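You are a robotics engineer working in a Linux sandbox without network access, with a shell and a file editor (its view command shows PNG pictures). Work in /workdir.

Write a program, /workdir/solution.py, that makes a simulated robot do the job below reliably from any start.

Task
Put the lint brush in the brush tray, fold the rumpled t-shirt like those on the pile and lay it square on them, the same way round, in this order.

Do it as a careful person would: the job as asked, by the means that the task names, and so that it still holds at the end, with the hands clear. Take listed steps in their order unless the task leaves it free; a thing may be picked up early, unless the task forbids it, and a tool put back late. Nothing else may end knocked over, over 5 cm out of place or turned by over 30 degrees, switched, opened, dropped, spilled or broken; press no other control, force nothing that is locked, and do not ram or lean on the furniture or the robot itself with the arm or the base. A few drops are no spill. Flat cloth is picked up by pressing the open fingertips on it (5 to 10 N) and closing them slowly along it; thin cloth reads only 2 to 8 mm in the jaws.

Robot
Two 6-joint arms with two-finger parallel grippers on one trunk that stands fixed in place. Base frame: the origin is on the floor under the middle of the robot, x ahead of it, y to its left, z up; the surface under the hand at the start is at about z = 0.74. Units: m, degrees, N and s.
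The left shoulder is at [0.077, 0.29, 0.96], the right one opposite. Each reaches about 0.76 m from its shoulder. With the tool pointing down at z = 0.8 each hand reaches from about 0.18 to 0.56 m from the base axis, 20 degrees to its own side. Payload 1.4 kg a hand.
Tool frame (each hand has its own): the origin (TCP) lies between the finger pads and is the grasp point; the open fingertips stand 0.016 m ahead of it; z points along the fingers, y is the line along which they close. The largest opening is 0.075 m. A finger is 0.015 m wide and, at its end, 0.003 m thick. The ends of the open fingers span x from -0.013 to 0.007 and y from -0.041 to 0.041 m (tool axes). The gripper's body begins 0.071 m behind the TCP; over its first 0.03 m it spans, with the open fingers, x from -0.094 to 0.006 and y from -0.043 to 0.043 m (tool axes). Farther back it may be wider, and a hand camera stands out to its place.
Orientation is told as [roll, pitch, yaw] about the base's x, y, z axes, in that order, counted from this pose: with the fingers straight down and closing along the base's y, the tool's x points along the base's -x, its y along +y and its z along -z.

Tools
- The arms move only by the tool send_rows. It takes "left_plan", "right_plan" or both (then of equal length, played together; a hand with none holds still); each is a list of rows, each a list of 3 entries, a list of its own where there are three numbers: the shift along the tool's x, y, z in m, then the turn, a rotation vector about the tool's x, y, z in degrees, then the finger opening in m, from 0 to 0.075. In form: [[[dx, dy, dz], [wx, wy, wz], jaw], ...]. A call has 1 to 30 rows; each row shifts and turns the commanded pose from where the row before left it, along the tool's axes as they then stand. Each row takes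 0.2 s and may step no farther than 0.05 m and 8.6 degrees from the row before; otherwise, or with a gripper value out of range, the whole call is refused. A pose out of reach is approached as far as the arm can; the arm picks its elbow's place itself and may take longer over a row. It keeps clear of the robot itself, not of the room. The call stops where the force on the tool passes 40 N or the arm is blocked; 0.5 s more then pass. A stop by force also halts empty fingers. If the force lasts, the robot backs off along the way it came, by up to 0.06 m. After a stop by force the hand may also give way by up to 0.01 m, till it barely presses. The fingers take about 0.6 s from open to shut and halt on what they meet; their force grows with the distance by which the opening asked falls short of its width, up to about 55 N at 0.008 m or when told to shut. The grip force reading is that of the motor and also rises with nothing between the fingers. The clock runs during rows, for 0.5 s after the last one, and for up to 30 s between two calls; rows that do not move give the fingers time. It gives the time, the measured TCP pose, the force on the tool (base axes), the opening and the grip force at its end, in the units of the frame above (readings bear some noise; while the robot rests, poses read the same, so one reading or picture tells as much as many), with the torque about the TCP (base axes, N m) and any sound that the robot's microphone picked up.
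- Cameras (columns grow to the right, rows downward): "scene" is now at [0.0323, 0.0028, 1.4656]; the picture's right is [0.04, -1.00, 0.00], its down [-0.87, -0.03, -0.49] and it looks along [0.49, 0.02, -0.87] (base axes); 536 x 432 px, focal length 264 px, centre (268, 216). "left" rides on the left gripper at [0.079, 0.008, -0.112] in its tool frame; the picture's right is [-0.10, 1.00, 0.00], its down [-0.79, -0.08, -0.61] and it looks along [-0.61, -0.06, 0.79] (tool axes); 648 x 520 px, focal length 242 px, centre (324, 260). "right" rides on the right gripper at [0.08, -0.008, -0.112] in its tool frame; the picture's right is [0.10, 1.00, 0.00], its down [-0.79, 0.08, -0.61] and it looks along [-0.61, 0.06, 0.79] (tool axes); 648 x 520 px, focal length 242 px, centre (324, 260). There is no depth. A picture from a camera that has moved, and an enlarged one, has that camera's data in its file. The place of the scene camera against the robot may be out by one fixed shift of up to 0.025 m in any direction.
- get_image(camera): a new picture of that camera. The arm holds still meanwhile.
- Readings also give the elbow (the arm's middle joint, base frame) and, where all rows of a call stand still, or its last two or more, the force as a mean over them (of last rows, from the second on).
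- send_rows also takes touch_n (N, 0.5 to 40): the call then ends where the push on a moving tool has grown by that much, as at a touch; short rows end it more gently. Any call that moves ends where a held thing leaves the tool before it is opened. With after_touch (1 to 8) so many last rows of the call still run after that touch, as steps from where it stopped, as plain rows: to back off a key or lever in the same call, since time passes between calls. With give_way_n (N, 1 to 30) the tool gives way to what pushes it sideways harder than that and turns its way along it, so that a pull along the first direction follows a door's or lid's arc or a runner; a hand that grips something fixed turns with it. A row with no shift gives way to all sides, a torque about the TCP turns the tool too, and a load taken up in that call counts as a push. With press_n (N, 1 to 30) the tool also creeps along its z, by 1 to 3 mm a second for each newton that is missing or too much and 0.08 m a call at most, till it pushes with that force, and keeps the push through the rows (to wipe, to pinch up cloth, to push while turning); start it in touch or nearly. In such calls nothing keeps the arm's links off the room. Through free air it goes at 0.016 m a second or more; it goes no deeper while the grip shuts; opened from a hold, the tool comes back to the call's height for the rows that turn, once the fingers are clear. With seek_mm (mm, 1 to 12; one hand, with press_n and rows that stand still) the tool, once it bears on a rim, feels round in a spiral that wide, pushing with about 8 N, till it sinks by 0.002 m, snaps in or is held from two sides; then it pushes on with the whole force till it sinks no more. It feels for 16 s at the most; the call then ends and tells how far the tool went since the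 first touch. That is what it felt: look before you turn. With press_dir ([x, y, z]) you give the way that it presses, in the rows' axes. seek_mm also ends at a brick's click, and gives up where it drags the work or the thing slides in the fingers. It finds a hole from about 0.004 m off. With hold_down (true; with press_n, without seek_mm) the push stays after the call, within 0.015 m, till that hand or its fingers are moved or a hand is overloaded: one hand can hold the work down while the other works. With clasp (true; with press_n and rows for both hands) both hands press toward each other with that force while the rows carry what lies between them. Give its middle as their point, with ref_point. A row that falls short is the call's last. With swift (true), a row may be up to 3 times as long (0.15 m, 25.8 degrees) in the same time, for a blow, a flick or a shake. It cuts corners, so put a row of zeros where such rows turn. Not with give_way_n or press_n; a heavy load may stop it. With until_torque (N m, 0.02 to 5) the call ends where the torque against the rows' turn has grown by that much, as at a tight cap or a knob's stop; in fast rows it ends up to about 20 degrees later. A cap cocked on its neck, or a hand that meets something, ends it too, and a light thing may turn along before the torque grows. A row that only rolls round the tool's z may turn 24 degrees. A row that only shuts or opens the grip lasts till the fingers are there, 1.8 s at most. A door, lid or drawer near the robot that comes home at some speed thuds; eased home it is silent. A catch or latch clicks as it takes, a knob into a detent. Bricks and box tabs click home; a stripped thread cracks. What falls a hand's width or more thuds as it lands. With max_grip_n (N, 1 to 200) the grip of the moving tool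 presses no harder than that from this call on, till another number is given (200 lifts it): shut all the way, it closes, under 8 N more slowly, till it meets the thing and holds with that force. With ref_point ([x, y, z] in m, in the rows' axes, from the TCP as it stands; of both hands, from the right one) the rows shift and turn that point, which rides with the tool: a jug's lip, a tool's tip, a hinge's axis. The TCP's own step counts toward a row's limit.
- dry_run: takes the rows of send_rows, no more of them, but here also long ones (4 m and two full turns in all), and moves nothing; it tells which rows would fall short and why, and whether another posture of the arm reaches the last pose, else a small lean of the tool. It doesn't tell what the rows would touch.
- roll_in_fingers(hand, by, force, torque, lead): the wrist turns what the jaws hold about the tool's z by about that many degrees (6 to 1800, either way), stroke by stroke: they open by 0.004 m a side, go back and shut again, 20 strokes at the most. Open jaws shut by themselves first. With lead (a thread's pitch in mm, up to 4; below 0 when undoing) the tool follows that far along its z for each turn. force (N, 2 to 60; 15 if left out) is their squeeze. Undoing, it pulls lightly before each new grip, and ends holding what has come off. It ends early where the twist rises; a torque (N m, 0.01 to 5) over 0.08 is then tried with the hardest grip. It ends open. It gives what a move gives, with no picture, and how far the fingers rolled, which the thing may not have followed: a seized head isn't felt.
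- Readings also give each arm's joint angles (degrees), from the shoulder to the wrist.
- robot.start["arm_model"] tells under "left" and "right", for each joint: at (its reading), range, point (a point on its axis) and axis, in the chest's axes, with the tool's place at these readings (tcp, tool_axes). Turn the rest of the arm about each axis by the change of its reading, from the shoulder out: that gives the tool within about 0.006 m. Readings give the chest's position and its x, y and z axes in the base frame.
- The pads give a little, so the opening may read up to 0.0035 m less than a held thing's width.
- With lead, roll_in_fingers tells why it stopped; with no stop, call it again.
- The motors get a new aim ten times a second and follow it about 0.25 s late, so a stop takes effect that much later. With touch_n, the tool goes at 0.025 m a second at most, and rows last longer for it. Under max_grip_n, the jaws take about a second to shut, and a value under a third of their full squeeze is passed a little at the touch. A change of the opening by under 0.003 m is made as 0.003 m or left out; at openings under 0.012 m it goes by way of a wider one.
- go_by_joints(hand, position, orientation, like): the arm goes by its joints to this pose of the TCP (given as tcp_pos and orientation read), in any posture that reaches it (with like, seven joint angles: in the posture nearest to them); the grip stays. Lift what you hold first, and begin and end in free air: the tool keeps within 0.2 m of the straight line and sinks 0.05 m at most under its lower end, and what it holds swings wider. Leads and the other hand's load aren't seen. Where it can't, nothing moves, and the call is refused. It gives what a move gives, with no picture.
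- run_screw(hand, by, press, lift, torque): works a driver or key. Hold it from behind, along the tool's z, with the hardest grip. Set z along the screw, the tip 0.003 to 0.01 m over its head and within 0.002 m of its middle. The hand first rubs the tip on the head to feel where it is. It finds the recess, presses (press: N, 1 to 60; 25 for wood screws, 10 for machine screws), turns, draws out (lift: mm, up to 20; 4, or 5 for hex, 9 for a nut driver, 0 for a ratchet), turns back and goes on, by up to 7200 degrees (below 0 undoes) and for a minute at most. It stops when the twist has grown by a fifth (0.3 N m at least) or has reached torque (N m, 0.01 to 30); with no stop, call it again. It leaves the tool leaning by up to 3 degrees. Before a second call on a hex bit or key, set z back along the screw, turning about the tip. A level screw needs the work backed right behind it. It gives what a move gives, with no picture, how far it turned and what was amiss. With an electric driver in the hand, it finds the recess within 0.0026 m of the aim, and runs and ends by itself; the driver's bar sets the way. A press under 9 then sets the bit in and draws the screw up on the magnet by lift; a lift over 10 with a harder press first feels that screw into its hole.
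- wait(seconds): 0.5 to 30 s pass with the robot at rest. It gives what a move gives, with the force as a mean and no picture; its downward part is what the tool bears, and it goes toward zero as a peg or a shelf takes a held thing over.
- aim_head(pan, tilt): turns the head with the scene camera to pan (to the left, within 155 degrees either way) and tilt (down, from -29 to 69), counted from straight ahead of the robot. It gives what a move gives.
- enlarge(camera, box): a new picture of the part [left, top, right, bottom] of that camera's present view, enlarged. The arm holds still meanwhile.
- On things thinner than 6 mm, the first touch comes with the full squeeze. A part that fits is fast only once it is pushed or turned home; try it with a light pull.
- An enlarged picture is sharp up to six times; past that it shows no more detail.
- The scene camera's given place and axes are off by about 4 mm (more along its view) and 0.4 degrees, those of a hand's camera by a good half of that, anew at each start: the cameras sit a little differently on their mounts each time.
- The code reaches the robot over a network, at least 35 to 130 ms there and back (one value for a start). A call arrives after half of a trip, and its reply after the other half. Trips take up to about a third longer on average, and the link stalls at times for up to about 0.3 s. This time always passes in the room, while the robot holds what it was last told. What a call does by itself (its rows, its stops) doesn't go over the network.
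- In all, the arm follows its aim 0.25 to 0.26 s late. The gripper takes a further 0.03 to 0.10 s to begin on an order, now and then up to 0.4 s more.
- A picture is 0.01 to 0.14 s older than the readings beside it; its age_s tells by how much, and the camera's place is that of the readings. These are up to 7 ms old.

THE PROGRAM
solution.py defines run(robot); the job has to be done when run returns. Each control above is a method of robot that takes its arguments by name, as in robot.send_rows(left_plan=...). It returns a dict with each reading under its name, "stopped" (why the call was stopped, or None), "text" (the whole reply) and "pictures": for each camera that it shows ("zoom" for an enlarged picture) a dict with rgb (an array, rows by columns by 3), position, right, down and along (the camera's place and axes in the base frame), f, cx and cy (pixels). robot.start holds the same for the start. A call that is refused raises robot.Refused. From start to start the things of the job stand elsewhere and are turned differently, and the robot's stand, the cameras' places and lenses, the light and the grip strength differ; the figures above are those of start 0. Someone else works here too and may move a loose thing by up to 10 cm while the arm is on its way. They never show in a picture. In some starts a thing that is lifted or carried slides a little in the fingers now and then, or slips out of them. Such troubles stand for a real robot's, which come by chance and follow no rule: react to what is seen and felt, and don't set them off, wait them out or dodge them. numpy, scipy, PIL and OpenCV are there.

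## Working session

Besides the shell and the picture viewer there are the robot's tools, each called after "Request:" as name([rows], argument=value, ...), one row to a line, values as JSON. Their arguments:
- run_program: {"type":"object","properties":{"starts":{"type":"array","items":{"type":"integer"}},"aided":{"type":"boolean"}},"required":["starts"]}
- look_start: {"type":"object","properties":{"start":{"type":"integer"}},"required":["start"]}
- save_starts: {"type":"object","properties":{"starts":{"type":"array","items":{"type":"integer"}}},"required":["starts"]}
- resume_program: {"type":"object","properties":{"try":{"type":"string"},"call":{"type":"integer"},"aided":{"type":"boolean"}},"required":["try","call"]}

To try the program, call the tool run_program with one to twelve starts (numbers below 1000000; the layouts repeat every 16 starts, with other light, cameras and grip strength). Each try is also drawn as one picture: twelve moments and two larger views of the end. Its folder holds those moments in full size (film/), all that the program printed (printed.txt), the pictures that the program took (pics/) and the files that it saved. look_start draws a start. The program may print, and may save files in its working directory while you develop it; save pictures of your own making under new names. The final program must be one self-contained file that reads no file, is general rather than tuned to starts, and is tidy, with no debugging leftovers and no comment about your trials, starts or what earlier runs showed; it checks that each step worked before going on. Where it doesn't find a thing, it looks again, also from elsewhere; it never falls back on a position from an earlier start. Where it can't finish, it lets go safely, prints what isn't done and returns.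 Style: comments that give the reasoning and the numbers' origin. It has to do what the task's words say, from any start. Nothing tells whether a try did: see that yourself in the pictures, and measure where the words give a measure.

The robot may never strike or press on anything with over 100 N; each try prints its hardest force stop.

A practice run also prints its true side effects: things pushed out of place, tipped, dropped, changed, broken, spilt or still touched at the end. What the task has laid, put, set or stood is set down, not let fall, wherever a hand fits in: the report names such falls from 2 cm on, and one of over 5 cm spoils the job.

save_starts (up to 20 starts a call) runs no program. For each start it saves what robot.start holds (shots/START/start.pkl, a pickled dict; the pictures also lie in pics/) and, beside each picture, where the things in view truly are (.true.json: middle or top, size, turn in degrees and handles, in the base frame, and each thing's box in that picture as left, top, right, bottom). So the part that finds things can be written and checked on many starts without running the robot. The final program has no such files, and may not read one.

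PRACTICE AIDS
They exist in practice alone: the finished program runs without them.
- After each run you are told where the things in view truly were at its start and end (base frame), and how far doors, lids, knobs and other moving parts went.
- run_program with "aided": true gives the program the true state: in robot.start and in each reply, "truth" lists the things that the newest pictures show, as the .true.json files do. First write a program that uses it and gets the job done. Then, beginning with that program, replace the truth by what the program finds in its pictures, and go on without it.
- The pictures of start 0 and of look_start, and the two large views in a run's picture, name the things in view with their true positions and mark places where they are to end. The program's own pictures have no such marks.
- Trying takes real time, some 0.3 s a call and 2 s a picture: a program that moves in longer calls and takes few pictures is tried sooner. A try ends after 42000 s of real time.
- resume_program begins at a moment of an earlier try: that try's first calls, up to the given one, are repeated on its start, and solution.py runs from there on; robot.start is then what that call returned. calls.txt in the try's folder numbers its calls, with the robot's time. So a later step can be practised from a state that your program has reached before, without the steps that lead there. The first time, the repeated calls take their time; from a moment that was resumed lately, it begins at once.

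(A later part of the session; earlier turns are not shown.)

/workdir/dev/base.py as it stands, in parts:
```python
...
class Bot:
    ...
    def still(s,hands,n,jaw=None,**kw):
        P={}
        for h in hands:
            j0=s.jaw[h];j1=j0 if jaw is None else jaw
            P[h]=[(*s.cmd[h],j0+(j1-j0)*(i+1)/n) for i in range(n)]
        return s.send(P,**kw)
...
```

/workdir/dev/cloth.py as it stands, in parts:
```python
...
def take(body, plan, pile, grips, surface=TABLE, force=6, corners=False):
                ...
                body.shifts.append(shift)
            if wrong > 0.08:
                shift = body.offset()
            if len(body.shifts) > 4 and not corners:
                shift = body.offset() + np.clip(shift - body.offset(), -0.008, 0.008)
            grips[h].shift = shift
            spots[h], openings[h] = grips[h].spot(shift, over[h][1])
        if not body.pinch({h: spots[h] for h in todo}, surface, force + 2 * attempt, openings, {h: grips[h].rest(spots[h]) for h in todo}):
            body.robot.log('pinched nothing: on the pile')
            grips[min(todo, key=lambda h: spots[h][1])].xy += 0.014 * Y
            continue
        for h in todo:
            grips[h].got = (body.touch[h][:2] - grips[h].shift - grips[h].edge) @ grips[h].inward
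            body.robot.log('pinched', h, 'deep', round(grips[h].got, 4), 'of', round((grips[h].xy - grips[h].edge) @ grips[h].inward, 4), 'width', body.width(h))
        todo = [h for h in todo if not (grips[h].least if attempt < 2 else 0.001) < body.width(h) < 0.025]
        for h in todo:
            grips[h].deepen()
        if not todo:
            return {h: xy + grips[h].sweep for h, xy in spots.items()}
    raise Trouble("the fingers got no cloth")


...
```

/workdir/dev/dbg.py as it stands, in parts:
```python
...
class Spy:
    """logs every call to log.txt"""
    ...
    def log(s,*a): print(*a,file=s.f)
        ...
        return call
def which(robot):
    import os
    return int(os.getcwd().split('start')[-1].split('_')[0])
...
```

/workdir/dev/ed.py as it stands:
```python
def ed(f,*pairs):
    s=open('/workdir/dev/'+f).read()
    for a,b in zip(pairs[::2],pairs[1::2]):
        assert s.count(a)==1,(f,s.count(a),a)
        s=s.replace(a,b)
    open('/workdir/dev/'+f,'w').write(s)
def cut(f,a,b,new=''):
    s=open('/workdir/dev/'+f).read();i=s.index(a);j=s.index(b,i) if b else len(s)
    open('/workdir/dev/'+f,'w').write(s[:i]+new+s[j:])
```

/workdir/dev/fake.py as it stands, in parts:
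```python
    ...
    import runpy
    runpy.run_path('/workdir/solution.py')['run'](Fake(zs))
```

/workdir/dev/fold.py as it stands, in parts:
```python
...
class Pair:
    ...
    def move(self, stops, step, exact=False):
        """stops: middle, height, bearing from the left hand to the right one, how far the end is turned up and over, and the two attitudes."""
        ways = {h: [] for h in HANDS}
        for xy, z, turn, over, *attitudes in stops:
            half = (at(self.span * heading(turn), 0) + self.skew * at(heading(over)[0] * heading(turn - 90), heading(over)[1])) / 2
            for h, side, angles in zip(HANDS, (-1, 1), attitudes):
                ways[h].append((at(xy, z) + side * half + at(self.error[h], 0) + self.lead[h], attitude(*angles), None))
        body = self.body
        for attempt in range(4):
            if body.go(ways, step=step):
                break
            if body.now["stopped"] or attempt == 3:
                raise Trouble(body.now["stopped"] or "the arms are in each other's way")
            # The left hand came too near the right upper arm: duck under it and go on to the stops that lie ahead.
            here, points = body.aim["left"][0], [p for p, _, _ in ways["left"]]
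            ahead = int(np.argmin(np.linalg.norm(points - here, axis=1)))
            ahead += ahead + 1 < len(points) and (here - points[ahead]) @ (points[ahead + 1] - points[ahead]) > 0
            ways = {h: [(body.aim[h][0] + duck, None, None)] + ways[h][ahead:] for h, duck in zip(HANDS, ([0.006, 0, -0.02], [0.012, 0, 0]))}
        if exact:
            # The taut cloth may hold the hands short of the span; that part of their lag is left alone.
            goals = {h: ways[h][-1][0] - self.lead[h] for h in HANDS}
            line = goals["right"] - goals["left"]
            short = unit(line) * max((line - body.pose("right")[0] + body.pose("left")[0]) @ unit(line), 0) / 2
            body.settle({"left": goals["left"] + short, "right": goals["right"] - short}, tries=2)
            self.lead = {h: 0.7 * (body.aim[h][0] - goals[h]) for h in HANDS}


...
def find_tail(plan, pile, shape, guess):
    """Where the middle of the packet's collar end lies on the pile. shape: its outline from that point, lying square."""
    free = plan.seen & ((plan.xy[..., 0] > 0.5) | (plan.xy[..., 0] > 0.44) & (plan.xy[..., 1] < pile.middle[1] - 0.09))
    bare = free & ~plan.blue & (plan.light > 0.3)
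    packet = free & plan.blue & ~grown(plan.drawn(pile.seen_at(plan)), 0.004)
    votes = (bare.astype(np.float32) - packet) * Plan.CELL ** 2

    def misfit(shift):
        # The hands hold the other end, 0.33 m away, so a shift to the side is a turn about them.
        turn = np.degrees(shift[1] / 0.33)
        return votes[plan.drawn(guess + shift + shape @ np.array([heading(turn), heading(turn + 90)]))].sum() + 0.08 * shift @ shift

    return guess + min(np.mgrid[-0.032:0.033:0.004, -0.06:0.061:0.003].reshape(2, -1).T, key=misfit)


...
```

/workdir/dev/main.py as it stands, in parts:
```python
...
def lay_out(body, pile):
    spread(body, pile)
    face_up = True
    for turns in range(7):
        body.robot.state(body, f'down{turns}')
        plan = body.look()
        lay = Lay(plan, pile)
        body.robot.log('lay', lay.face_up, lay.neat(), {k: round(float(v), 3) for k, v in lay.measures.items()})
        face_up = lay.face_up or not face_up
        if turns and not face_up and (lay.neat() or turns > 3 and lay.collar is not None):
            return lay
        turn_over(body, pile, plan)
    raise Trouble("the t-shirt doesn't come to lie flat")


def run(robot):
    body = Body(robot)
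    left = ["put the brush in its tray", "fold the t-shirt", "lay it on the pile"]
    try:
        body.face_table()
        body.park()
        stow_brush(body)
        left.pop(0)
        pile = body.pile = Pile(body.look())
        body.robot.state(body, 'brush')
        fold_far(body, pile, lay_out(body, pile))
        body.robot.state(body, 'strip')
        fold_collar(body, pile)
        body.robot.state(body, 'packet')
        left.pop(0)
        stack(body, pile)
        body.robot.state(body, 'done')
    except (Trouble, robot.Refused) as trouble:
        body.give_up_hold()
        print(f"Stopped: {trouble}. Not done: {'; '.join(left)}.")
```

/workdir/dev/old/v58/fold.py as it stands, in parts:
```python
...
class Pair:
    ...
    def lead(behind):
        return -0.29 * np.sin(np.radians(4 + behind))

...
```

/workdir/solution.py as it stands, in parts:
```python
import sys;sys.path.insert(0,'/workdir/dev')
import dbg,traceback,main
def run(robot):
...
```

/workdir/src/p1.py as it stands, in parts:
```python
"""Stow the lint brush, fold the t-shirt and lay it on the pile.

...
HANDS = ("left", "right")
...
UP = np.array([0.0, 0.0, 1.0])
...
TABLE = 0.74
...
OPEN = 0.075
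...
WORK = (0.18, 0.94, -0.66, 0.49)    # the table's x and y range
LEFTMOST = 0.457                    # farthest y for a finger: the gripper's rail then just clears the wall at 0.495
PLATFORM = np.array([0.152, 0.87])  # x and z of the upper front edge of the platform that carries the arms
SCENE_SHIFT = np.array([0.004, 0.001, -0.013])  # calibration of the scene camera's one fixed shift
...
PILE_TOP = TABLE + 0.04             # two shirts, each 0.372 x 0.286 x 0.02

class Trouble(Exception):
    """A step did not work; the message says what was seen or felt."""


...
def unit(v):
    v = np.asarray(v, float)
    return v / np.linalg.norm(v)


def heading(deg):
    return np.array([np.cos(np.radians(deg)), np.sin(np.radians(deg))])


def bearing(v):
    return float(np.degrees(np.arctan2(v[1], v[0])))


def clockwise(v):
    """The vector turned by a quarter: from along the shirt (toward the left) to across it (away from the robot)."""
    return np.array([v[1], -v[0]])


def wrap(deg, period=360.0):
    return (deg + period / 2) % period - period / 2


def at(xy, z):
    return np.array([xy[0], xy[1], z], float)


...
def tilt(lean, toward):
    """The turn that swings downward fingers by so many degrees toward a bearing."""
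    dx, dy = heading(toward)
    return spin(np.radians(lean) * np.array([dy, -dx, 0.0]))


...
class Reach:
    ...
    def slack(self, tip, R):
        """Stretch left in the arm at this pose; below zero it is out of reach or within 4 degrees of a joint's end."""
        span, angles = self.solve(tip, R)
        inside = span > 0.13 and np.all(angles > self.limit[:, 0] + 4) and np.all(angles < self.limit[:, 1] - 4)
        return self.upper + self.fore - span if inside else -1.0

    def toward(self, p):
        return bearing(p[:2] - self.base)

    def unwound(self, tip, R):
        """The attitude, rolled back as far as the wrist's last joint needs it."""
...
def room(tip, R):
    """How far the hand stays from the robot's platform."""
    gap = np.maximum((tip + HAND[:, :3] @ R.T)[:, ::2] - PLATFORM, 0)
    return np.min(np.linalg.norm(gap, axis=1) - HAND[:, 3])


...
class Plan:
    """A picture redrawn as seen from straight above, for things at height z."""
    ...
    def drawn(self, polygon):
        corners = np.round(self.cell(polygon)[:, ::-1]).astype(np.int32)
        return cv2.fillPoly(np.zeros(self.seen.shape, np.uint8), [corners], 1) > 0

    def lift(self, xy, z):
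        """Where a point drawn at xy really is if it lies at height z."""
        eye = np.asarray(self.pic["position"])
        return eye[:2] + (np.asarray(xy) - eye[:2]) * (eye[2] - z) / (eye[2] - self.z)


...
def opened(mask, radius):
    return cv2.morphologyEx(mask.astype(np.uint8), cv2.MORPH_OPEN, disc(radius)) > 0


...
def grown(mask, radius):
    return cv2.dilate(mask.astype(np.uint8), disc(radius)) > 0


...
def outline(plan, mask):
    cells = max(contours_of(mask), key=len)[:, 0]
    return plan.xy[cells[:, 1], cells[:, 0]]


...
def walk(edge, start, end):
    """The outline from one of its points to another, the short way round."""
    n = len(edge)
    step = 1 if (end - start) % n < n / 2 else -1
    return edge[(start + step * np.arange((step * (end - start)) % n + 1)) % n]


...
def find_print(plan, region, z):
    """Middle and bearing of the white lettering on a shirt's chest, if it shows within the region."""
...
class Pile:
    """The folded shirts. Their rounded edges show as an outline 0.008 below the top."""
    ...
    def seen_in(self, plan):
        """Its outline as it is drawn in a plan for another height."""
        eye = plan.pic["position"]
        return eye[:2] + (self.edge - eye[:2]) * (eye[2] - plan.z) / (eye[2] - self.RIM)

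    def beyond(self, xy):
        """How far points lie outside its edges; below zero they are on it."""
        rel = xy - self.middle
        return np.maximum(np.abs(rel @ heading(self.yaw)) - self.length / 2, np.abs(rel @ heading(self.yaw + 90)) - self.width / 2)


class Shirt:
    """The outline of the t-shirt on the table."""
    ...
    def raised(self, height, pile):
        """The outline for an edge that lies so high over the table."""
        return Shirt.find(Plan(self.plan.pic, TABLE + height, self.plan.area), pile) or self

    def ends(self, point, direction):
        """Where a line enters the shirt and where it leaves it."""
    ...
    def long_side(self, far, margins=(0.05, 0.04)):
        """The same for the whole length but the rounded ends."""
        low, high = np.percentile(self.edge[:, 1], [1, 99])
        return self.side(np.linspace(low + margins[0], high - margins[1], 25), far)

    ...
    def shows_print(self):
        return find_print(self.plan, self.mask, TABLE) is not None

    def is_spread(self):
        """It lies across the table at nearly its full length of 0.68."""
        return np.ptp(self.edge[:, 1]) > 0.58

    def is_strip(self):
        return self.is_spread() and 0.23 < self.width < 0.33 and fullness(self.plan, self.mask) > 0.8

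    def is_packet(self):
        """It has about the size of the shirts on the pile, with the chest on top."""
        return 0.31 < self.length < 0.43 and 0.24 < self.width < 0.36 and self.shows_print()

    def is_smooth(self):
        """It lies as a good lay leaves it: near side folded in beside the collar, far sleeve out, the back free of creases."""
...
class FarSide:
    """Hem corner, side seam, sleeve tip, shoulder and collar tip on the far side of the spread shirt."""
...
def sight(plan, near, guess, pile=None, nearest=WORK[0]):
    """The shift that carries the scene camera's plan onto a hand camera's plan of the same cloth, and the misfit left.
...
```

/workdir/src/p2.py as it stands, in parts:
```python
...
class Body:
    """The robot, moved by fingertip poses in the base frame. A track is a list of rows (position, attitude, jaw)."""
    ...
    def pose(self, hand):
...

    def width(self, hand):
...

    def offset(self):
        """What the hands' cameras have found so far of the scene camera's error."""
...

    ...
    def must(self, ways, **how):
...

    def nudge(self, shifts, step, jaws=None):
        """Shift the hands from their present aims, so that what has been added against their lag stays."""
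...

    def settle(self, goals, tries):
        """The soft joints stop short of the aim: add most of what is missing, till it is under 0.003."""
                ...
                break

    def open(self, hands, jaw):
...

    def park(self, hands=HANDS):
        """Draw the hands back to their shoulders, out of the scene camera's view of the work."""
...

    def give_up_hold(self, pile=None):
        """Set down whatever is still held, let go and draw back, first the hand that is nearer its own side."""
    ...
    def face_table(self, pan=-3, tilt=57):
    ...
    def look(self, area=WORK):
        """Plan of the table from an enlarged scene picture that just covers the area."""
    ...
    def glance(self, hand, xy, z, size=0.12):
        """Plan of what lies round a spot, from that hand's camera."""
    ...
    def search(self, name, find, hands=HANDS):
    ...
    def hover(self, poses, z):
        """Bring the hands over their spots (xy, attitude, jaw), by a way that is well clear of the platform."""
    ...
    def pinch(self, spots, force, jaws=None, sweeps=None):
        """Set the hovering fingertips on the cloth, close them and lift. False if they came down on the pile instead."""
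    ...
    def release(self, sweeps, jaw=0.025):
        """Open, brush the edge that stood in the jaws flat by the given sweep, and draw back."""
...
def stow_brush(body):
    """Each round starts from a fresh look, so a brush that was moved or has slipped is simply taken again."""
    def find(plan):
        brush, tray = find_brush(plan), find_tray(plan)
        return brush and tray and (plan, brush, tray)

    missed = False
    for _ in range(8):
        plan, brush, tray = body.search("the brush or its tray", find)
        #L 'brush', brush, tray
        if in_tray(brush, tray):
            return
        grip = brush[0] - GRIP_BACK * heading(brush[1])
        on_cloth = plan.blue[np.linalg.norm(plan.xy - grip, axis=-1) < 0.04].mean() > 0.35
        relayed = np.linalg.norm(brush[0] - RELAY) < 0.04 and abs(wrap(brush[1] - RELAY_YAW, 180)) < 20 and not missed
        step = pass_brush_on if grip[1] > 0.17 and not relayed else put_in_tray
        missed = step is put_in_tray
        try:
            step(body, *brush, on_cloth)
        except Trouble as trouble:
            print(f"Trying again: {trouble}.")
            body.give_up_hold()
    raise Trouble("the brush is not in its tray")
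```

```bash
cd /workdir/src; cat > p3.py <<'E'


# ---------------------------------------------------------------- holding cloth

class Grip:
    """A pinch astride an edge: one finger lands on the table, the other on the cloth, so all layers come up.

    deep: how far inside the edge the jaws meet. dip: degrees by which the outer finger is lowered, to get under the cloth.
    sweep: how far the hand moves inward while it closes. least: the thinnest reading that means all layers.
    lean: the least lean of the fingers away from the shoulder.
    """

    def __init__(self, edge, inward, yaw, deep, jaw, dip=0, sweep=0.0, least=0.001, lean=-30):
        self.edge, self.inward, self.xy, self.sweep = edge, inward, edge + deep * inward, sweep * inward
        self.yaw, self.jaw, self.dip, self.least, self.lean = yaw, jaw, dip, least, lean
        self.shift = np.zeros(2)

    def deepen(self):
        self.xy, self.sweep = self.xy + 0.007 * self.inward, self.sweep + 0.007 * self.inward
        self.jaw, self.dip = min(self.jaw + 0.012, OPEN), self.dip + 2

    def attitude(self, reach):
        """The most upright attitude that reaches; it leans about the closing line only, so that both fingers touch."""
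        xy = np.maximum(self.xy - self.sweep + self.shift, [NEAREST, -1])
        outward = 1 if abs(wrap(self.yaw - reach.toward(xy))) < 90 else -1
        options = [reach.unwound(at(xy, TABLE), tilt(self.dip, bearing(self.inward)) @ attitude(self.yaw, outward * lean, self.yaw))
                   for lean in sorted(range(self.lean, 43, 2), key=abs)]
        return max(options, key=lambda R: min(reach.slack(at(xy, TABLE + 0.05), R) - 0.014, reach.slack(at(xy, TABLE), R) - 0.008,
                                              room(at(xy, TABLE - 0.015), R) - 0.012, 0))

    def spot(self, R):
        """Where the hand goes and how wide it opens: next to the wall or the platform it stays back."""
        wanted = xy = self.xy + self.shift - self.sweep
        if xy[1] + self.jaw / 2 > LEFTMOST:
            return np.array([xy[0], LEFTMOST - self.jaw / 2]), self.jaw
        while xy[0] < NEAREST or room(at(xy, TABLE - 0.015), R) < 0.014:
            xy = xy + 0.001 * X
        return xy, min(self.jaw + 2 * max((xy - wanted) @ self.inward, 0), OPEN)

    def rest(self, spot):
        """The way that the hand has to go inward from that spot while it closes."""
        return self.inward * max((self.xy + self.shift - spot) @ self.inward, 0.001) if np.any(self.sweep) else self.sweep


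def take(body, plan, pile, grips, corners=False):
    """Each hand checks its spot with its own camera and pinches; one that reads too little cloth tries again, deeper."""
    todo = list(grips)
    for attempt in range(3):
        over, spots, jaws = {}, {}, {}
        for h in todo:
            grips[h].shift = body.offset()
            R = grips[h].attitude(body.reach[h])
            xy, jaw = grips[h].spot(R)
            over[h] = xy, R, jaw
        if attempt:
            body.must({h: (at(xy, TABLE + 0.05), R, jaw) for h, (xy, R, jaw) in over.items()})
        else:
            body.hover(over, TABLE + 0.05)
        for h, (xy, R, _) in over.items():
            shift, misfit = sight(plan, body.glance(h, xy, plan.z), body.offset(), pile)
            #L 'sight', h, grips[h].xy.round(3), shift.round(3), round(misfit, 3)
            if not attempt and not corners and misfit < POOR_FIT / 2 and R[2, 2] < -0.93:
                body.shifts.append(shift)
            if not misfit < POOR_FIT:
                shift = body.offset()
            # A corner fixes both directions; a plain edge is trusted only near what the earlier sights agree on.
            if len(body.shifts) > 4 and not corners:
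                shift = body.offset() + np.clip(shift - body.offset(), -0.008, 0.008)
            grips[h].shift = shift
            spots[h], jaws[h] = grips[h].spot(R)
        if not body.pinch(spots, 6 + 2 * attempt, jaws, {h: grips[h].rest(spots[h]) for h in todo}):
            #L 'pinched nothing: on the pile',
            grips[min(todo, key=lambda h: spots[h][1])].xy += 0.014 * Y
            continue
        #L 'pinched', [(h, 'deep', round((body.touch[h][:2] - grips[h].shift - grips[h].edge) @ grips[h].inward, 4), 'width', body.width(h)) for h in todo]
        todo = [h for h in todo if not (grips[h].least if attempt < 2 else 0.001) < body.width(h) < 0.025]
        if not todo:
            return
        for h in todo:
            grips[h].deepen()
    raise Trouble("the fingers got no cloth")


def check_hold(body):
    if min(body.width(h) for h in HANDS) < 0.0005:
        raise Trouble("the cloth slipped out of the fingers")


class Line:
    """The shirt held along y between both hands, as on a clothes line: hem in the left hand, shoulder in the right."""
    TAUT = 0.018    # the soft arms pull with a few newtons when the cloth holds them back by this much

    def __init__(self, body, span, right_yaw, left):
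        self.body, self.span, self.left = body, span, left
        self.yaws = {"left": -20, "right": right_yaw}

    def move(self, path, step=0.04, rest=0):
        """path: x, z, how much the span is eased there, and how far the line is shifted to the left."""
        ways = {h: [] for h in HANDS}
        for x, z, ease, shift in path:
            # Up high the fingers point ahead, for reach; near the robot they point back, to clear the platform.
            pitch = np.clip(220 * (z - 0.95), 0, 75) - np.clip(200 * (0.34 - x), 0, 20)
            for h, y in (("left", self.left), ("right", self.left - self.span + ease)):
                ways[h].append((np.array([x, y + shift, z]), tilt(pitch, 0) @ attitude(self.yaws[h]), None))
        self.body.must(ways, step=step, rest=rest)
        check_hold(self.body)

    def lag(self):
        return self.span - self.body.pose("left")[0][1] + self.body.pose("right")[0][1]

    def tighten(self, x, z):
        """Draw the hands apart till the cloth holds them back by more than the joints' friction does."""
        free = self.lag()
        for _ in range(7):
            self.span += 0.02
            self.move([(x, z, 0, 0)], step=0.02, rest=1)
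            held = self.lag() - free
            #L 'span', round(self.span, 3), round(free, 3), round(held, 3)
            if held > self.TAUT - 0.004:
                break
        self.span += self.TAUT - held

    def lay(self):
        """Let the shirt hang out, set its lower edge down far ahead and draw it back, so that the table strokes it smooth."""
        # 0.58 over the table even the sleeve hangs free. The line ends as near as the hands can go, with the hem
        # just short of the wall, which leaves the collar clear of the pile.
        top, far, near, shift = 1.32, 0.75, 0.254, 0.426 - self.left
        self.move([(0.52, top - 0.05, 0.03, 0), (0.52, top, 0, 0)], rest=1)
        self.tighten(0.52, top)
        self.move([(0.5, top + 0.01, 0, 0), (far - 0.045, top - 0.02, 0, 0), (far, 1.235, 0, 0), (0.72, 1.13, 0.005, 0),
                   (near + 0.09, 0.85, self.TAUT, shift - 0.006), (near, 0.785, self.TAUT + 0.015, shift),
                   (near, TABLE + 0.012, self.TAUT + 0.02, shift)], step=[0.02, 0.047, 0.047, 0.047, 0.04, 0.03, 0.02])
        self.body.release({"left": 0.008 * Y, "right": -0.008 * Y})
        self.body.park()


class Pair:
    """Both hands on the corners at the right end of the folded cloth: the left hand on the near one, the right on the far one.

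    thick: the far corner's height. gathered: by how much the pinches draw the cloth between the hands together.
    """

    def __init__(self, body, shirt, pile, axis, deep, thick, least, gathered):
        across = clockwise(axis)
        turned, grips = bearing(across), {}
        for h, angle, height in (("left", 35, 0.005), ("right", 148, thick)):
            inward = heading(turned + angle)
            rim = shirt.edge[np.abs((shirt.edge - shirt.long_side(h == "right")[0]) @ across) < 0.04]
            corner = shirt.plan.lift(rim[rim @ inward < (rim @ inward).min() + 0.003].mean(0), TABLE + height) + 0.005 * axis
            # The outer finger needs room beside the pile, and there the left hand must lean to stay under the right arm.
            corner[1] = max(corner[1], pile.edge[:, 1].max() + 0.036)
            lean = 20 if h == "left" and corner[1] < -0.17 else -30
            grips[h] = Grip(corner, inward, turned + angle - 90, deep, 2 * deep + 0.016, dip=4, sweep=0.008, least=least, lean=lean)
        # The corners are too close for two upright hands: the left one takes its own first and lies back.
        take(body, shirt.plan, pile, {"left": grips["left"]}, corners=True)
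        body.must({"left": (None, attitude(-55, 48, -105), None)})
        take(body, shirt.plan, pile, {"right": grips["right"]}, corners=True)
        left, right = (body.touch[h][:2] - grips[h].shift for h in HANDS)
        self.body, self.middle = body, (left + right) / 2
        self.span, self.skew = (right - left) @ across - gathered, (left - right) @ axis
        # error: what each hand has to add to the scene camera's places; the pressed right arm also gives by 0.012.
        # lead: what it has to add against its lag.
        self.error = {"left": grips["left"].shift, "right": grips["right"].shift + (gathered + 0.012) * heading(turned + 20)}
        self.lead = {h: np.zeros(3) for h in HANDS}
        #L 'pair', left, right, self.span, self.skew, self.error

    def move(self, stops, step, exact=False):
        """stops: middle, height, bearing from the left hand to the right, how far the end is turned over, and both attitudes."""
        body, ways = self.body, {h: [] for h in HANDS}
        for xy, z, turn, over, *attitudes in stops:
            half = (at(self.span * heading(turn), 0) + self.skew * at(heading(over)[0] * heading(turn - 90), heading(over)[1])) / 2
            for h, side, angles in zip(HANDS, (-1, 1), attitudes):
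                ways[h].append((at(xy + self.error[h], z) + side * half + self.lead[h], attitude(*angles), None))
        for attempt in range(4):
            if body.go(ways, step=step):
                break
            if body.now["stopped"] or attempt == 3:
                raise Trouble(body.now["stopped"] or "the arms are in each other's way")
            ways = self.dodged(ways)
        check_hold(body)
        if exact:
            # The taut cloth may hold the hands short of the span; that part of their lag is left alone.
            goals = {h: ways[h][-1][0] - self.lead[h] for h in HANDS}
            line = goals["right"] - goals["left"]
            short = unit(line) * max((line - body.pose("right")[0] + body.pose("left")[0]) @ unit(line), 0) / 2
            body.settle({"left": goals["left"] + short, "right": goals["right"] - short}, 2)
            self.lead = {h: 0.7 * (body.aim[h][0] - goals[h]) for h in HANDS}

    def dodged(self, ways):
        """The stops still ahead. The left hand passes between the right upper arm and the platform: it leans away from what it met."""
        body = self.body
        here, points = body.aim["left"][0], np.array([p for p, _, _ in ways["left"]])
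        ahead = int(np.argmin(np.linalg.norm(points - here, axis=1)))
        ahead += ahead + 1 < len(points) and (here - points[ahead]) @ (points[ahead + 1] - points[ahead]) > 0
        ways = {h: [(*body.aim[h], None)] + way[ahead:] for h, way in ways.items()}
        turn = tilt(7 if "other arm" in body.now["text"] else -5, body.reach["left"].toward(here))
        return dict(ways, left=[(p + at(0.005 * X, 0), turn @ R, None) for p, R, _ in ways["left"]])


# ---------------------------------------------------------------- folding

def spread(body, shirt, pile):
    """First lay of the rumpled shirt, which lies with its hem toward the robot: by its left shoulder and the hem below that."""
    # The rumpled shoulder stands some 0.025 high. The fold meets it 0.19 from the sleeve's tip.
    shirt = shirt.raised(0.025, pile)
    tip = shirt.edge[np.argmax(shirt.edge @ [0.6, 1])]
    shoulder = shirt.ends(tip - 0.19 * Y, X)[1] - 0.012 * X
    for attempt in range(3):
        spot = shoulder + body.offset() - 0.015 * attempt * X
        body.hover({"right": (spot, attitude(125), 0.055)}, TABLE + 0.06)
        body.pinch({"right": spot}, 4)
        if 0.001 < body.width("right") < 0.025:
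            break
    else:
        raise Trouble("the fingers got no cloth")
    # Drawing the shoulder to the right makes room for the left hand.
    body.must({"right": [(at(shoulder + 0.02 * X, 0.83), None, None), (np.array([0.6, -0.13, 0.87]), attitude(100), None)]})
    shirt = body.search("the t-shirt", lambda plan: Shirt.find(plan, pile), hands=())
    corner = shirt.edge[np.argmax(shirt.edge @ [-1, 1])]
    take(body, shirt.plan, pile, {"left": Grip(shirt.ends(corner - 0.06 * Y, X)[0], X, 50, 0.008, 0.05, dip=3)})
    body.must({"left": (np.array([0.38, 0.3, 0.95]), attitude(15), None), "right": (np.array([0.56, -0.14, 0.97]), attitude(10), None)})
    Line(body, 0.55, right_yaw=10, left=0.412).lay()


def turn_over(body, shirt, pile):
    """Take the spread shirt along its far fold and lay it anew: that fold becomes the near one."""
    # A packet 0.286 wide has its folds 0.107 inside the seams. The cloth bends some 0.03 from the jaws' middle at
    # the hem; at the shoulder the grip is a gripper's half width outside the collar.
    far = FarSide(shirt)
    shoulder = far.shoulder(0.083)
    hem = shirt.ends(far.corner - 0.072 * far.across, far.axis)[1]
    turned = bearing(far.across)
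    #L 'turn', far.collar, turned, hem, shoulder
    # The hem's two layers may lie 0.02 apart, so that grip is deep, and it must read thick enough for both.
    take(body, shirt.plan, pile, {"left": Grip(hem, -far.axis, min(turned, 0) - 14, 0.033, 0.07, dip=4, sweep=0.013, least=0.0029),
                                  "right": Grip(shoulder, far.axis, turned + 15, 0.009, 0.046)})
    line = Line(body, min(np.linalg.norm(hem - shoulder) - 0.06, 0.6), right_yaw=50, left=0.406)
    line.move([(0.53, 0.93, 0.01, 0)])
    line.lay()


def fold_far(body, shirt, pile):
    """Fold the far side in: the left hand takes the hem's corner, the right one the top of the sleeve."""
    edge, far = shirt.edge, FarSide(shirt)
    near, along = shirt.long_side(False, (0.06, 0.05))
    collar = shirt.collar(-along)
    if collar is None:
        raise Trouble("the collar is not to be seen")
    # The fold runs from 0.136 beside the collar's middle to the hem. The strip is to be 0.01 narrower than
    # the pile, as it spreads by that much when it is doubled.
    neck = (collar - near) @ clockwise(along)
    point = collar + (np.clip(neck + 0.136, 0.266, 0.278) - neck) * clockwise(along)
    axis = unit(near + ((far.corner - near) @ along) * along + 0.275 * clockwise(along) - point)
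    across = clockwise(axis)
    corner = edge[np.argmax(edge @ (across + axis))]
    top = walk(edge, int(np.argmax(edge @ (across - 0.5 * axis))), int(np.argmax(edge @ -axis)))
    top = top[np.linalg.norm(top - top[0], axis=1) > 0.025]
    sleeve = top[np.argmin(np.abs((top - point) @ across - 0.178))]
    #L 'far', point.round(3), round(bearing(axis), 1), 'neck', round(neck, 3), 'corner', corner, sleeve
    turned = min(bearing(far.across), 3)
    grips = {"left": Grip(corner - 0.008 * across, heading(turned - 108), turned - 18, 0.008, 0.045),
             "right": Grip(sleeve, heading(turned + 120), turned + 30, 0.008, 0.044)}
    take(body, shirt.plan, pile, grips)
    spots = {h: g.spot(body.aim[h][1])[0] + g.sweep for h, g in grips.items()}
    # The shoulder, with its seam, bends in a wider curve that uses up 0.032 of the flap and bulges by 0.018 while held.
    flap = {h: (grips[h].xy - point) @ across - used for h, used in zip(HANDS, (0, 0.032))}
    bulge = {"left": 0, "right": 0.018}

    def place(h, part, z, more=0.0):
        """part: 1 at the grip, 0 over the fold, -1 at the mirrored grip. The sleeve goes a little toward the hem, off the collar."""
        xy = spots[h] + ((part - 1) * flap[h] - more) * across + (part - 1) * 0.009 * (h == "right") * axis
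        return at(xy, TABLE + z), tilt(24 - 4 * part, 0) @ attitude(grips[h].yaw * max(part, -0.4)), None

    # A flat arc leaves the flap slack, so the body isn't dragged. It stops 0.03 short; a look tells the rest, since
    # the fold moves half as far as the hands.
    short = 0.03
    body.must({h: [place(h, 0.55, 0.02 + 0.42 * f), place(h, 0, 0.015 + 0.7 * f), place(h, -0.5, 0.02 + 0.35 * f),
                   place(h, -1, 0.04, -short)] for h, f in flap.items()}, step=0.025)
    check_hold(body)
    held = body.search("the t-shirt", lambda plan: Shirt.find(plan, pile), hands=())
    fold, direction = held.side(np.linspace(0.0, 0.26, 20), True)
    wide = {h: (fold + direction * ((g.xy - fold) @ axis) - point) @ across for h, g in grips.items()}
    #L 'held', wide
    more = {h: np.clip(2 * (wide[h] - bulge[h]), 0.0, 0.045) - short for h in HANDS}
    body.must({h: [place(h, -1, 0.03, more[h] - 0.004), place(h, -1, 0.012, more[h])] for h in HANDS}, step=0.015)
    body.release({h: -0.015 * across for h in HANDS})
    body.park()


def hem_end(plan):
    """Where the hem's far corner lies, which the arms don't hide while they hold the shoulders."""
    points = plan.xy[opened(plan.blue, 0.004) & (plan.xy[..., 1] > -0.05)]
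    x = points[np.argmax(points @ [1, 1]), 0]
    y = points[np.abs(points[:, 0] - x + 0.04) < 0.01, 1].max()
    return np.array([points[np.abs(points[:, 1] - y + 0.04) < 0.01, 0].max(), y])


def fold_collar(body, shirt, pile):
    """Draw the strip to the right by its shoulders, up over the pile, then carry them back and over onto the hem.

    The drawing brings the hem to where both hands reach it, and leaves the fold next to the pile.
    """
    (near, axis), (far, _) = shirt.long_side(False), shirt.long_side(True)
    hem = shirt.ends((near + far) / 2, axis)[1]
    pair = Pair(body, shirt, pile, axis, deep=0.017, thick=0.012, least=0.002, gathered=0.002)
    pair.skew += 0.01               # the left grip, on the thinner corner, gives that much more cloth
    start, turned = pair.middle, bearing(axis) - 90
    # From the grips the collar's tips stand out by so much, and the hem by so much. With the tips the packet
    # is to be 0.38 long, and the fold's curve takes 0.025: that tells how far past the hem the hands must end.
    tips, length = start @ axis - (shirt.edge @ axis).min() + 0.01, (hem - start) @ axis - 0.01
    past_hem = 2 * (0.38 - tips) - length + 0.025
    #L 'strip', round(turned, 1), 'length', length, 'tips', tips

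    def go(stops, step, exact=False):
        """stops: y, height over the table, how far the end is turned over, and each hand's yaw, lean and its bearing."""
        pair.move([(start + (y - start[1]) * heading(turned + 90), TABLE + z, turned, *rest) for y, z, *rest in stops], step, exact)

    # The right hand reaches y = 0.2 with ease; lifting the end by 0.2 shortens the strip by 0.07.
    end = 0.2
    turn = max(end - past_hem - length + 0.07, -0.4)
    go([(start[1] - 0.03, 0.11, 30, (-55, 52, -95), (58, 5, 20)),
        (turn, 0.2, 50, (-55, 68, -80), (58, 10, 0))], 0.03, exact=True)
    # The way back is aimed at where the hem has really got to, as far as the platform lets the left hand.
    moved = hem_end(body.look()) - hem_end(shirt.plan)
    end = np.clip(hem[1] + moved[1] + past_hem, end - 0.05, end + 0.05)
    near_x = (start + (end - start[1]) * axis)[0] - pair.span / 2 + body.offset()[0]
    drift = max(np.clip(moved @ heading(turned), -0.04, 0.02) - 0.006, NEAREST + 0.01 - near_x)
    lean = np.interp(near_x + drift, [0.24, 0.28], [0, 16])
    start, turned = start + (turn - start[1]) * axis, turned - np.degrees(drift / (end - turn))
    #L 'top', round(turn, 3), 'end', round(end, 3), past_hem, 'drift', drift
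    # The left hand lies low till it is out from under the right arm. Then each hand turns about its corner, as the
    # corner does when it is laid over, and the error that the left arm had at full stretch fades.
    go([(turn + 0.1, 0.165, 90, (-50, 63, -78), (58, 5, 0)),
        (turn + 0.21, 0.115, 135, (-25, 47, -68), (55, 5, 20))], 0.03)
    pair.error["left"] = (pair.error["left"] + body.offset()) / 2
    go([(-0.07, 0.1, 150, (35, 28, -60), (45, 8, 30))], 0.03, exact=True)
    pair.error["left"] = body.offset()
    go([(0.0, 0.1, 160, (52, 22, -50), (5, 12, 35)),
        (end - 0.07, 0.1, 160, (78 - lean, lean + 2, -45), (-50, 25, 45))], 0.03)
    go([(end - 0.003, 0.04, 180, (82 - lean, lean, -45), (-55, 30, 50))], 0.02, exact=True)
    body.nudge({h: -0.024 * UP for h in HANDS}, 0.013)
    body.release({"left": 0.024 * heading(turned + 150), "right": 0.028 * heading(turned + 35)})
    body.park()


def fold_shirt(body):
    """Each round looks at the shirt and takes the step that its shape calls for, so no step builds on one that failed."""
    pile = body.search("the pile", Pile.find)

    def find(plan):
        here = Pile.find(plan, pile) or pile    # while the shirt touches it, the pile has no outline of its own
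        shirt = Shirt.find(plan, here)
        return shirt and (shirt, here)

    step, turns, troubles, face_up = None, 0, 0, True
    for _ in range(13):
        #S body, pile, {None: 'brush', fold_far: 'strip', fold_collar: 'packet'}.get(step, f'down{turns}')
        shirt, pile = body.search("the t-shirt", find)
        if step is fold_collar and shirt.is_packet():
            return shirt, pile
        # The print may be hidden by the folded side, so the lays are counted too.
        face_up = face_up or shirt.shows_print()
        if step in (fold_far, fold_collar) and shirt.is_strip():
            step = fold_collar
        elif not shirt.is_spread():
            step = spread
        elif turns and not face_up and (shirt.is_smooth() or turns > 3 and step is turn_over):
            step = fold_far
        else:
            step = turn_over
        try:
            step(body, shirt, pile)
        except Trouble as trouble:
            troubles += 1
            if troubles > 3:
                raise
            print(f"Trying again: {trouble}.")
            body.give_up_hold(pile)
        else:
            turns += step is turn_over
            face_up ^= step in (spread, turn_over)
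    raise Trouble("the t-shirt doesn't come to lie flat")


# ---------------------------------------------------------------- stacking

def error_at_pile(body, plan, pile):
    """What the right hand has to add to the scene camera's places at the pile's near right corner, where it will let go."""
    spot = pile.middle - [pile.length / 2 - 0.04, pile.width / 2 - 0.025] + body.offset()
    body.must({"right": [(at(spot + 0.03 * X, 0.92), attitude(-32), OPEN), (at(spot, PILE_TOP + 0.05), None, None)]}, step=0.03)
    scene = Plan(plan.pic, Pile.RIM, (0.1, *WORK[1:]))
    shift, misfit = sight(scene, body.glance("right", spot, Pile.RIM), body.offset(), nearest=0.158)
    #L 'at pile', shift, misfit
    body.must({"right": [(at(spot + 0.03 * X, 0.88), None, None), (at(spot + 0.08 * X, 0.94), None, None)]})
    return shift if misfit < POOR_FIT else body.offset()


def find_tail(plan, pile, shape, guess):
    """Where the middle of the packet's collar end lies on the pile. shape: its outline from that point, lying square.

    Cloth on cloth shows no edge. So the outline is fitted to cover what sticks out past the pile, and no bare table.
    """
    x, y = plan.xy[..., 0] - pile.middle[0], plan.xy[..., 1] - pile.middle[1]
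    free = plan.seen & ((x > 0.134) | (x > 0.074) & (y < -0.09))    # not hidden by the arms
    bare = free & ~plan.blue & (plan.light > 0.3)
    packet = free & plan.blue & ~grown(plan.drawn(pile.seen_in(plan)), 0.004)
    votes = (bare.astype(np.float32) - packet) * Plan.CELL ** 2

    def misfit(shift):
        turn = np.degrees(shift[1] / TOW)
        return votes[plan.drawn(guess + shift + shape @ np.array([heading(turn), heading(turn + 90)]))].sum() + 0.08 * shift @ shift

    return guess + min(np.mgrid[-0.032:0.033:0.004, -0.06:0.061:0.003].reshape(2, -1).T, key=misfit)


def middle_line(packet):
    """Two points of the packet's middle line: near its fold and at its collar."""
    axis = unit(packet.long_side(False)[1] + packet.long_side(True)[1])
    up, across = packet.edge @ axis, clockwise(axis)
    fold, tail = (np.mean([packet.ends(s * axis, across) for s in part], axis=(0, 1))
                  for part in (up.min() + np.linspace(0.04, 0.1, 7), up.max() - np.linspace(0.055, 0.085, 7)))
    collar = packet.collar(axis)
    # The fold is the thicker end, so it looks 0.003 too far away.
    return fold - 0.003 * across, tail if collar is None else (tail + collar) / 2


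def stack(body, packet, pile):
    """Tow the packet by the corners of its fold. Its loose ends trail and keep their order, as they would not in the air."""
    packet = packet.raised(0.012, pile)
    fold, tail = middle_line(packet)
    axis = unit(tail - fold)
    shape = (packet.edge - tail) @ np.c_[axis, -clockwise(axis)]
    shape[:, 0] -= shape[:, 0].max()
    at_pile = error_at_pile(body, packet.plan, pile)
    pair = Pair(body, packet, pile, axis, deep=0.023, thick=0.025, least=0.003, gathered=0.008)
    # Where the hands' middle has to end for the packet's middle to lie on that of the pile; the pull overshoots a little.
    up, aside = (packet.edge - pair.middle) @ axis, (pair.middle - fold) @ clockwise(axis)
    end = pile.middle - (up.min() + up.max()) / 2 * X + [0.004, 0.003]
    square = wrap(pile.yaw, 180) - 90
    #L 'packet', round(bearing(clockwise(axis)), 1), 'wide', packet.width, np.ptp(packet.edge @ clockwise(axis)), 'up', up.min(), up.max(), 'aside', aside
    #L 'end', end, pile.middle

    def go(stops, step, exact=False):
        """stops: x and y from the end, height, bearing from the left hand to the right, each hand's yaw, lean and its bearing."""
        pair.move([(end + [x, y] + aside * heading(turn), z, turn, 0, *both) for x, y, z, turn, *both in stops], step, exact)

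    # The way swings wide, like a lorry's with a trailer, since the tail cuts the corner. It runs 0.08 over the pile,
    # so that the packet climbs the edge and doesn't push it. The left hand lies low under the right arm.
    go([(*(pair.middle - end - 0.05 * Y), 0.83, 0, (-55, 48, -100), (55, 5, 0)),
        (0.195, 0.13, 0.85, 0, (-55, 50, -85), (52, 12, 0))], 0.03)
    pair.error["right"] = (pair.error["right"] + at_pile) / 2
    go([(0.203, 0.045, 0.858, -9, (-62, 56, -75), (45, 12, 0)),
        (0.18, -0.015, 0.866, -26, (-72, 60, -78), (28, 8, -20)),
        (0.133, -0.048, 0.874, -45, (-85, 60, -82), (8, 5, -30))], 0.03)
    pair.error["right"] = at_pile
    go([(0.097, -0.058, 0.878, -66, (-102, 56, -90), (-12, 0, 0)),
        (0.069, -0.036, 0.878, -84, (-120, 46, -102), (-28, 0, 0))], 0.022)
    go([(0.058, -0.008, 0.87, square + 1, (-130, 42, -112), (-32, 0, 0)),
        (0.028, 0, 0.82, square, (-134, 38, -128), (-32, 0, 0))], 0.015, exact=True)
    # 0.028 short of the end the collar still sticks out past the pile and can be seen. Pulling one corner
    # farther than the other swings it to the middle.
    x, y = pile.middle
    pic = body.look((x - 0.066, x + 0.434, y - 0.22, y + 0.5)).pic
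    far_end = Plan(pic, PILE_TOP + 0.003, (x + 0.054, x + 0.274, y - 0.22, y + 0.22))
    astray = find_tail(far_end, pile, shape, pile.middle + 0.205 * X)[1] - y
    turn = np.clip(-1.1 * astray / TOW, -0.13, 0.13)
    ahead = (turn * pair.span - pair.skew) / 2
    end[0] = max(end[0], 0.21 - pair.error["left"][0] + ahead, 0.195 - at_pile[0] - ahead)    # both hands clear the platform
    #L 'astray', astray, end
    go([(0, 0, 0.812, square + np.degrees(turn), (-136, 36, -135), (-32, 0, 0))], 0.012, exact=True)
    body.nudge({h: -0.016 * UP for h in HANDS}, 0.013)
    body.release({"left": 0.02 * heading(100), "right": 0.02 * heading(-125)})
    body.go({"left": (np.array([0.3, -0.08, 0.95]), attitude(-80), None), "right": (np.array([0.25, -0.54, 0.96]), attitude(-30), None)})
    body.park()


def check_stack(body, pile):
    """The shirt must lie within 0.025 of the pile's edges, with its print where that of the shirt below is."""
    now = body.search("a square pile", lambda plan: Pile.find(plan, pile))
    # Seen at a slant, an edge may lie at any height from the old rim to the new one; the loose chest is higher still.
    edge = outline(now.plan, now.mask)
    over = np.min([pile.beyond(now.plan.lift(edge, z)) for z in (Pile.RIM, PILE_TOP + 0.02)], axis=0).max()
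    below, above = find_print(pile.plan, pile.mask, PILE_TOP), find_print(now.plan, now.mask, PILE_TOP + 0.03)
    if not above or Shirt.find(now.plan, now):
        raise Trouble("the t-shirt doesn't lie on the pile with its chest up")
    off = np.abs(above[0] - (below[0] if below else pile.middle)).max()
    measures = f"it passes the pile's edges by {100 * over:.1f} cm and its print is {100 * off:.1f} cm off"
    if max(over, off) > 0.025:
        raise Trouble("the t-shirt doesn't lie square: " + measures)
    print(f"The t-shirt lies on the pile: {measures}.")


def run(robot):
    body, pile = Body(robot), None
    to_do = ["put the brush in its tray", "fold the t-shirt", "lay it square on the pile"]
    try:
        body.face_table()
        body.park()
        stow_brush(body)
        to_do.pop(0)
        packet, pile = fold_shirt(body)
        to_do.pop(0)
        stack(body, packet, pile)
        #S body, pile, 'done'
        check_stack(body, pile)
    # An outline without the expected parts shows as an empty selection of points, hence ValueError.
    except (Trouble, ValueError, robot.Refused) as trouble:
        #L __import__('traceback').format_exc(),
        body.give_up_hold(pile)
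        print(f"Stopped: {trouble}. Not done: {'; '.join(to_do)}.")
E
python3 - <<'E'
import sys;sys.path.insert(0,'/workdir/dev')
from ed import *
ed('/workdir/src/p1.py','''PLATFORM = np''','''NEAREST = 0.228                     # least x for upright fingers: the hand's camera then just clears the platform
PLATFORM = np''','''

class Trouble''','''TOW = 0.33                          # from grips in a folded shirt's fold to its collar
POOR_FIT = 0.08                     # two views of an edge that differ in a larger part of their area aren't trusted


class Trouble''')
E
cat p1.py p2.py p3.py > src.py; rm p1.py p2.py p3.py
cat > build.py <<'E'
"""build.py [debug]: src.py -> /workdir/solution.py (and dev/sol.py, always with the log lines)"""
import sys,re
src=open('/workdir/src/src.py').read()
final=re.sub(r'^ *#[LS] .*\n','',src,flags=re.M)
dbg=re.sub(r'^( *)#L (.*)',r'\1LOG(\2)',src,flags=re.M);dbg=re.sub(r'^( *)#S (.*)',r'\1STATE(\2)',dbg,flags=re.M)
spy=open('/workdir/dev/dbg.py').read().split('def which')[0]
spy=re.sub(r".*arm_model.*\n","",spy)
dbg+='\n\n'+spy+'''
SPY=[]
def LOG(*a):
    if SPY: SPY[0].log(*a)
def STATE(body,pile,tag):
    if not SPY: return
    pickle.dump(dict(aim=body.aim,jaw=body.jaw,view=body.view,shifts=body.shifts,pilepic=pile.plan.pic,pilemask=pile.mask,n=SPY[0].n),open(f'state_{tag}.pkl','wb'));LOG('== state',tag,'after call',SPY[0].n)
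run0=run
def run(robot):
    SPY[:]=[Spy(robot)];run0(SPY[0])
'''
open('/workdir/dev/sol.py','w').write(dbg)
open('/workdir/solution.py','w').write(dbg if len(sys.argv)>1 else final)
E
python3 build.py; python3 -m pyflakes ../solution.py; wc ../solution.py; awk 'length>132' ../solution.py | wc -l; grep -n "pile" ../dev/fin.py | head -3
```

```text
 1395 10376 74186 ../solution.py
5
1:"""fin.py cols res run_start... : top view of the last zoom with the true outline of the top pile shirt (yellow) and +-2.5 cm (thin)"""
11:    st=sorted(glob.glob(d+'/state_*.pkl'));pile=pickle.load(open(st[0],'rb'))['pile'] if st else None
13:    if pile is not None:Traceback (most recent call last):
  File "<stdin>", line 3, in <module>
  File "/workdir/dev/ed.py", line 2, in ed
    s=open('/workdir/dev/'+f).read()
      ~~~~^^^^^^^^^^^^^^^^^^^
FileNotFoundError: [Errno 2] No such file or directory: '/workdir/dev//workdir/src/p1.py'
python3.13: No module named pyflakes
```

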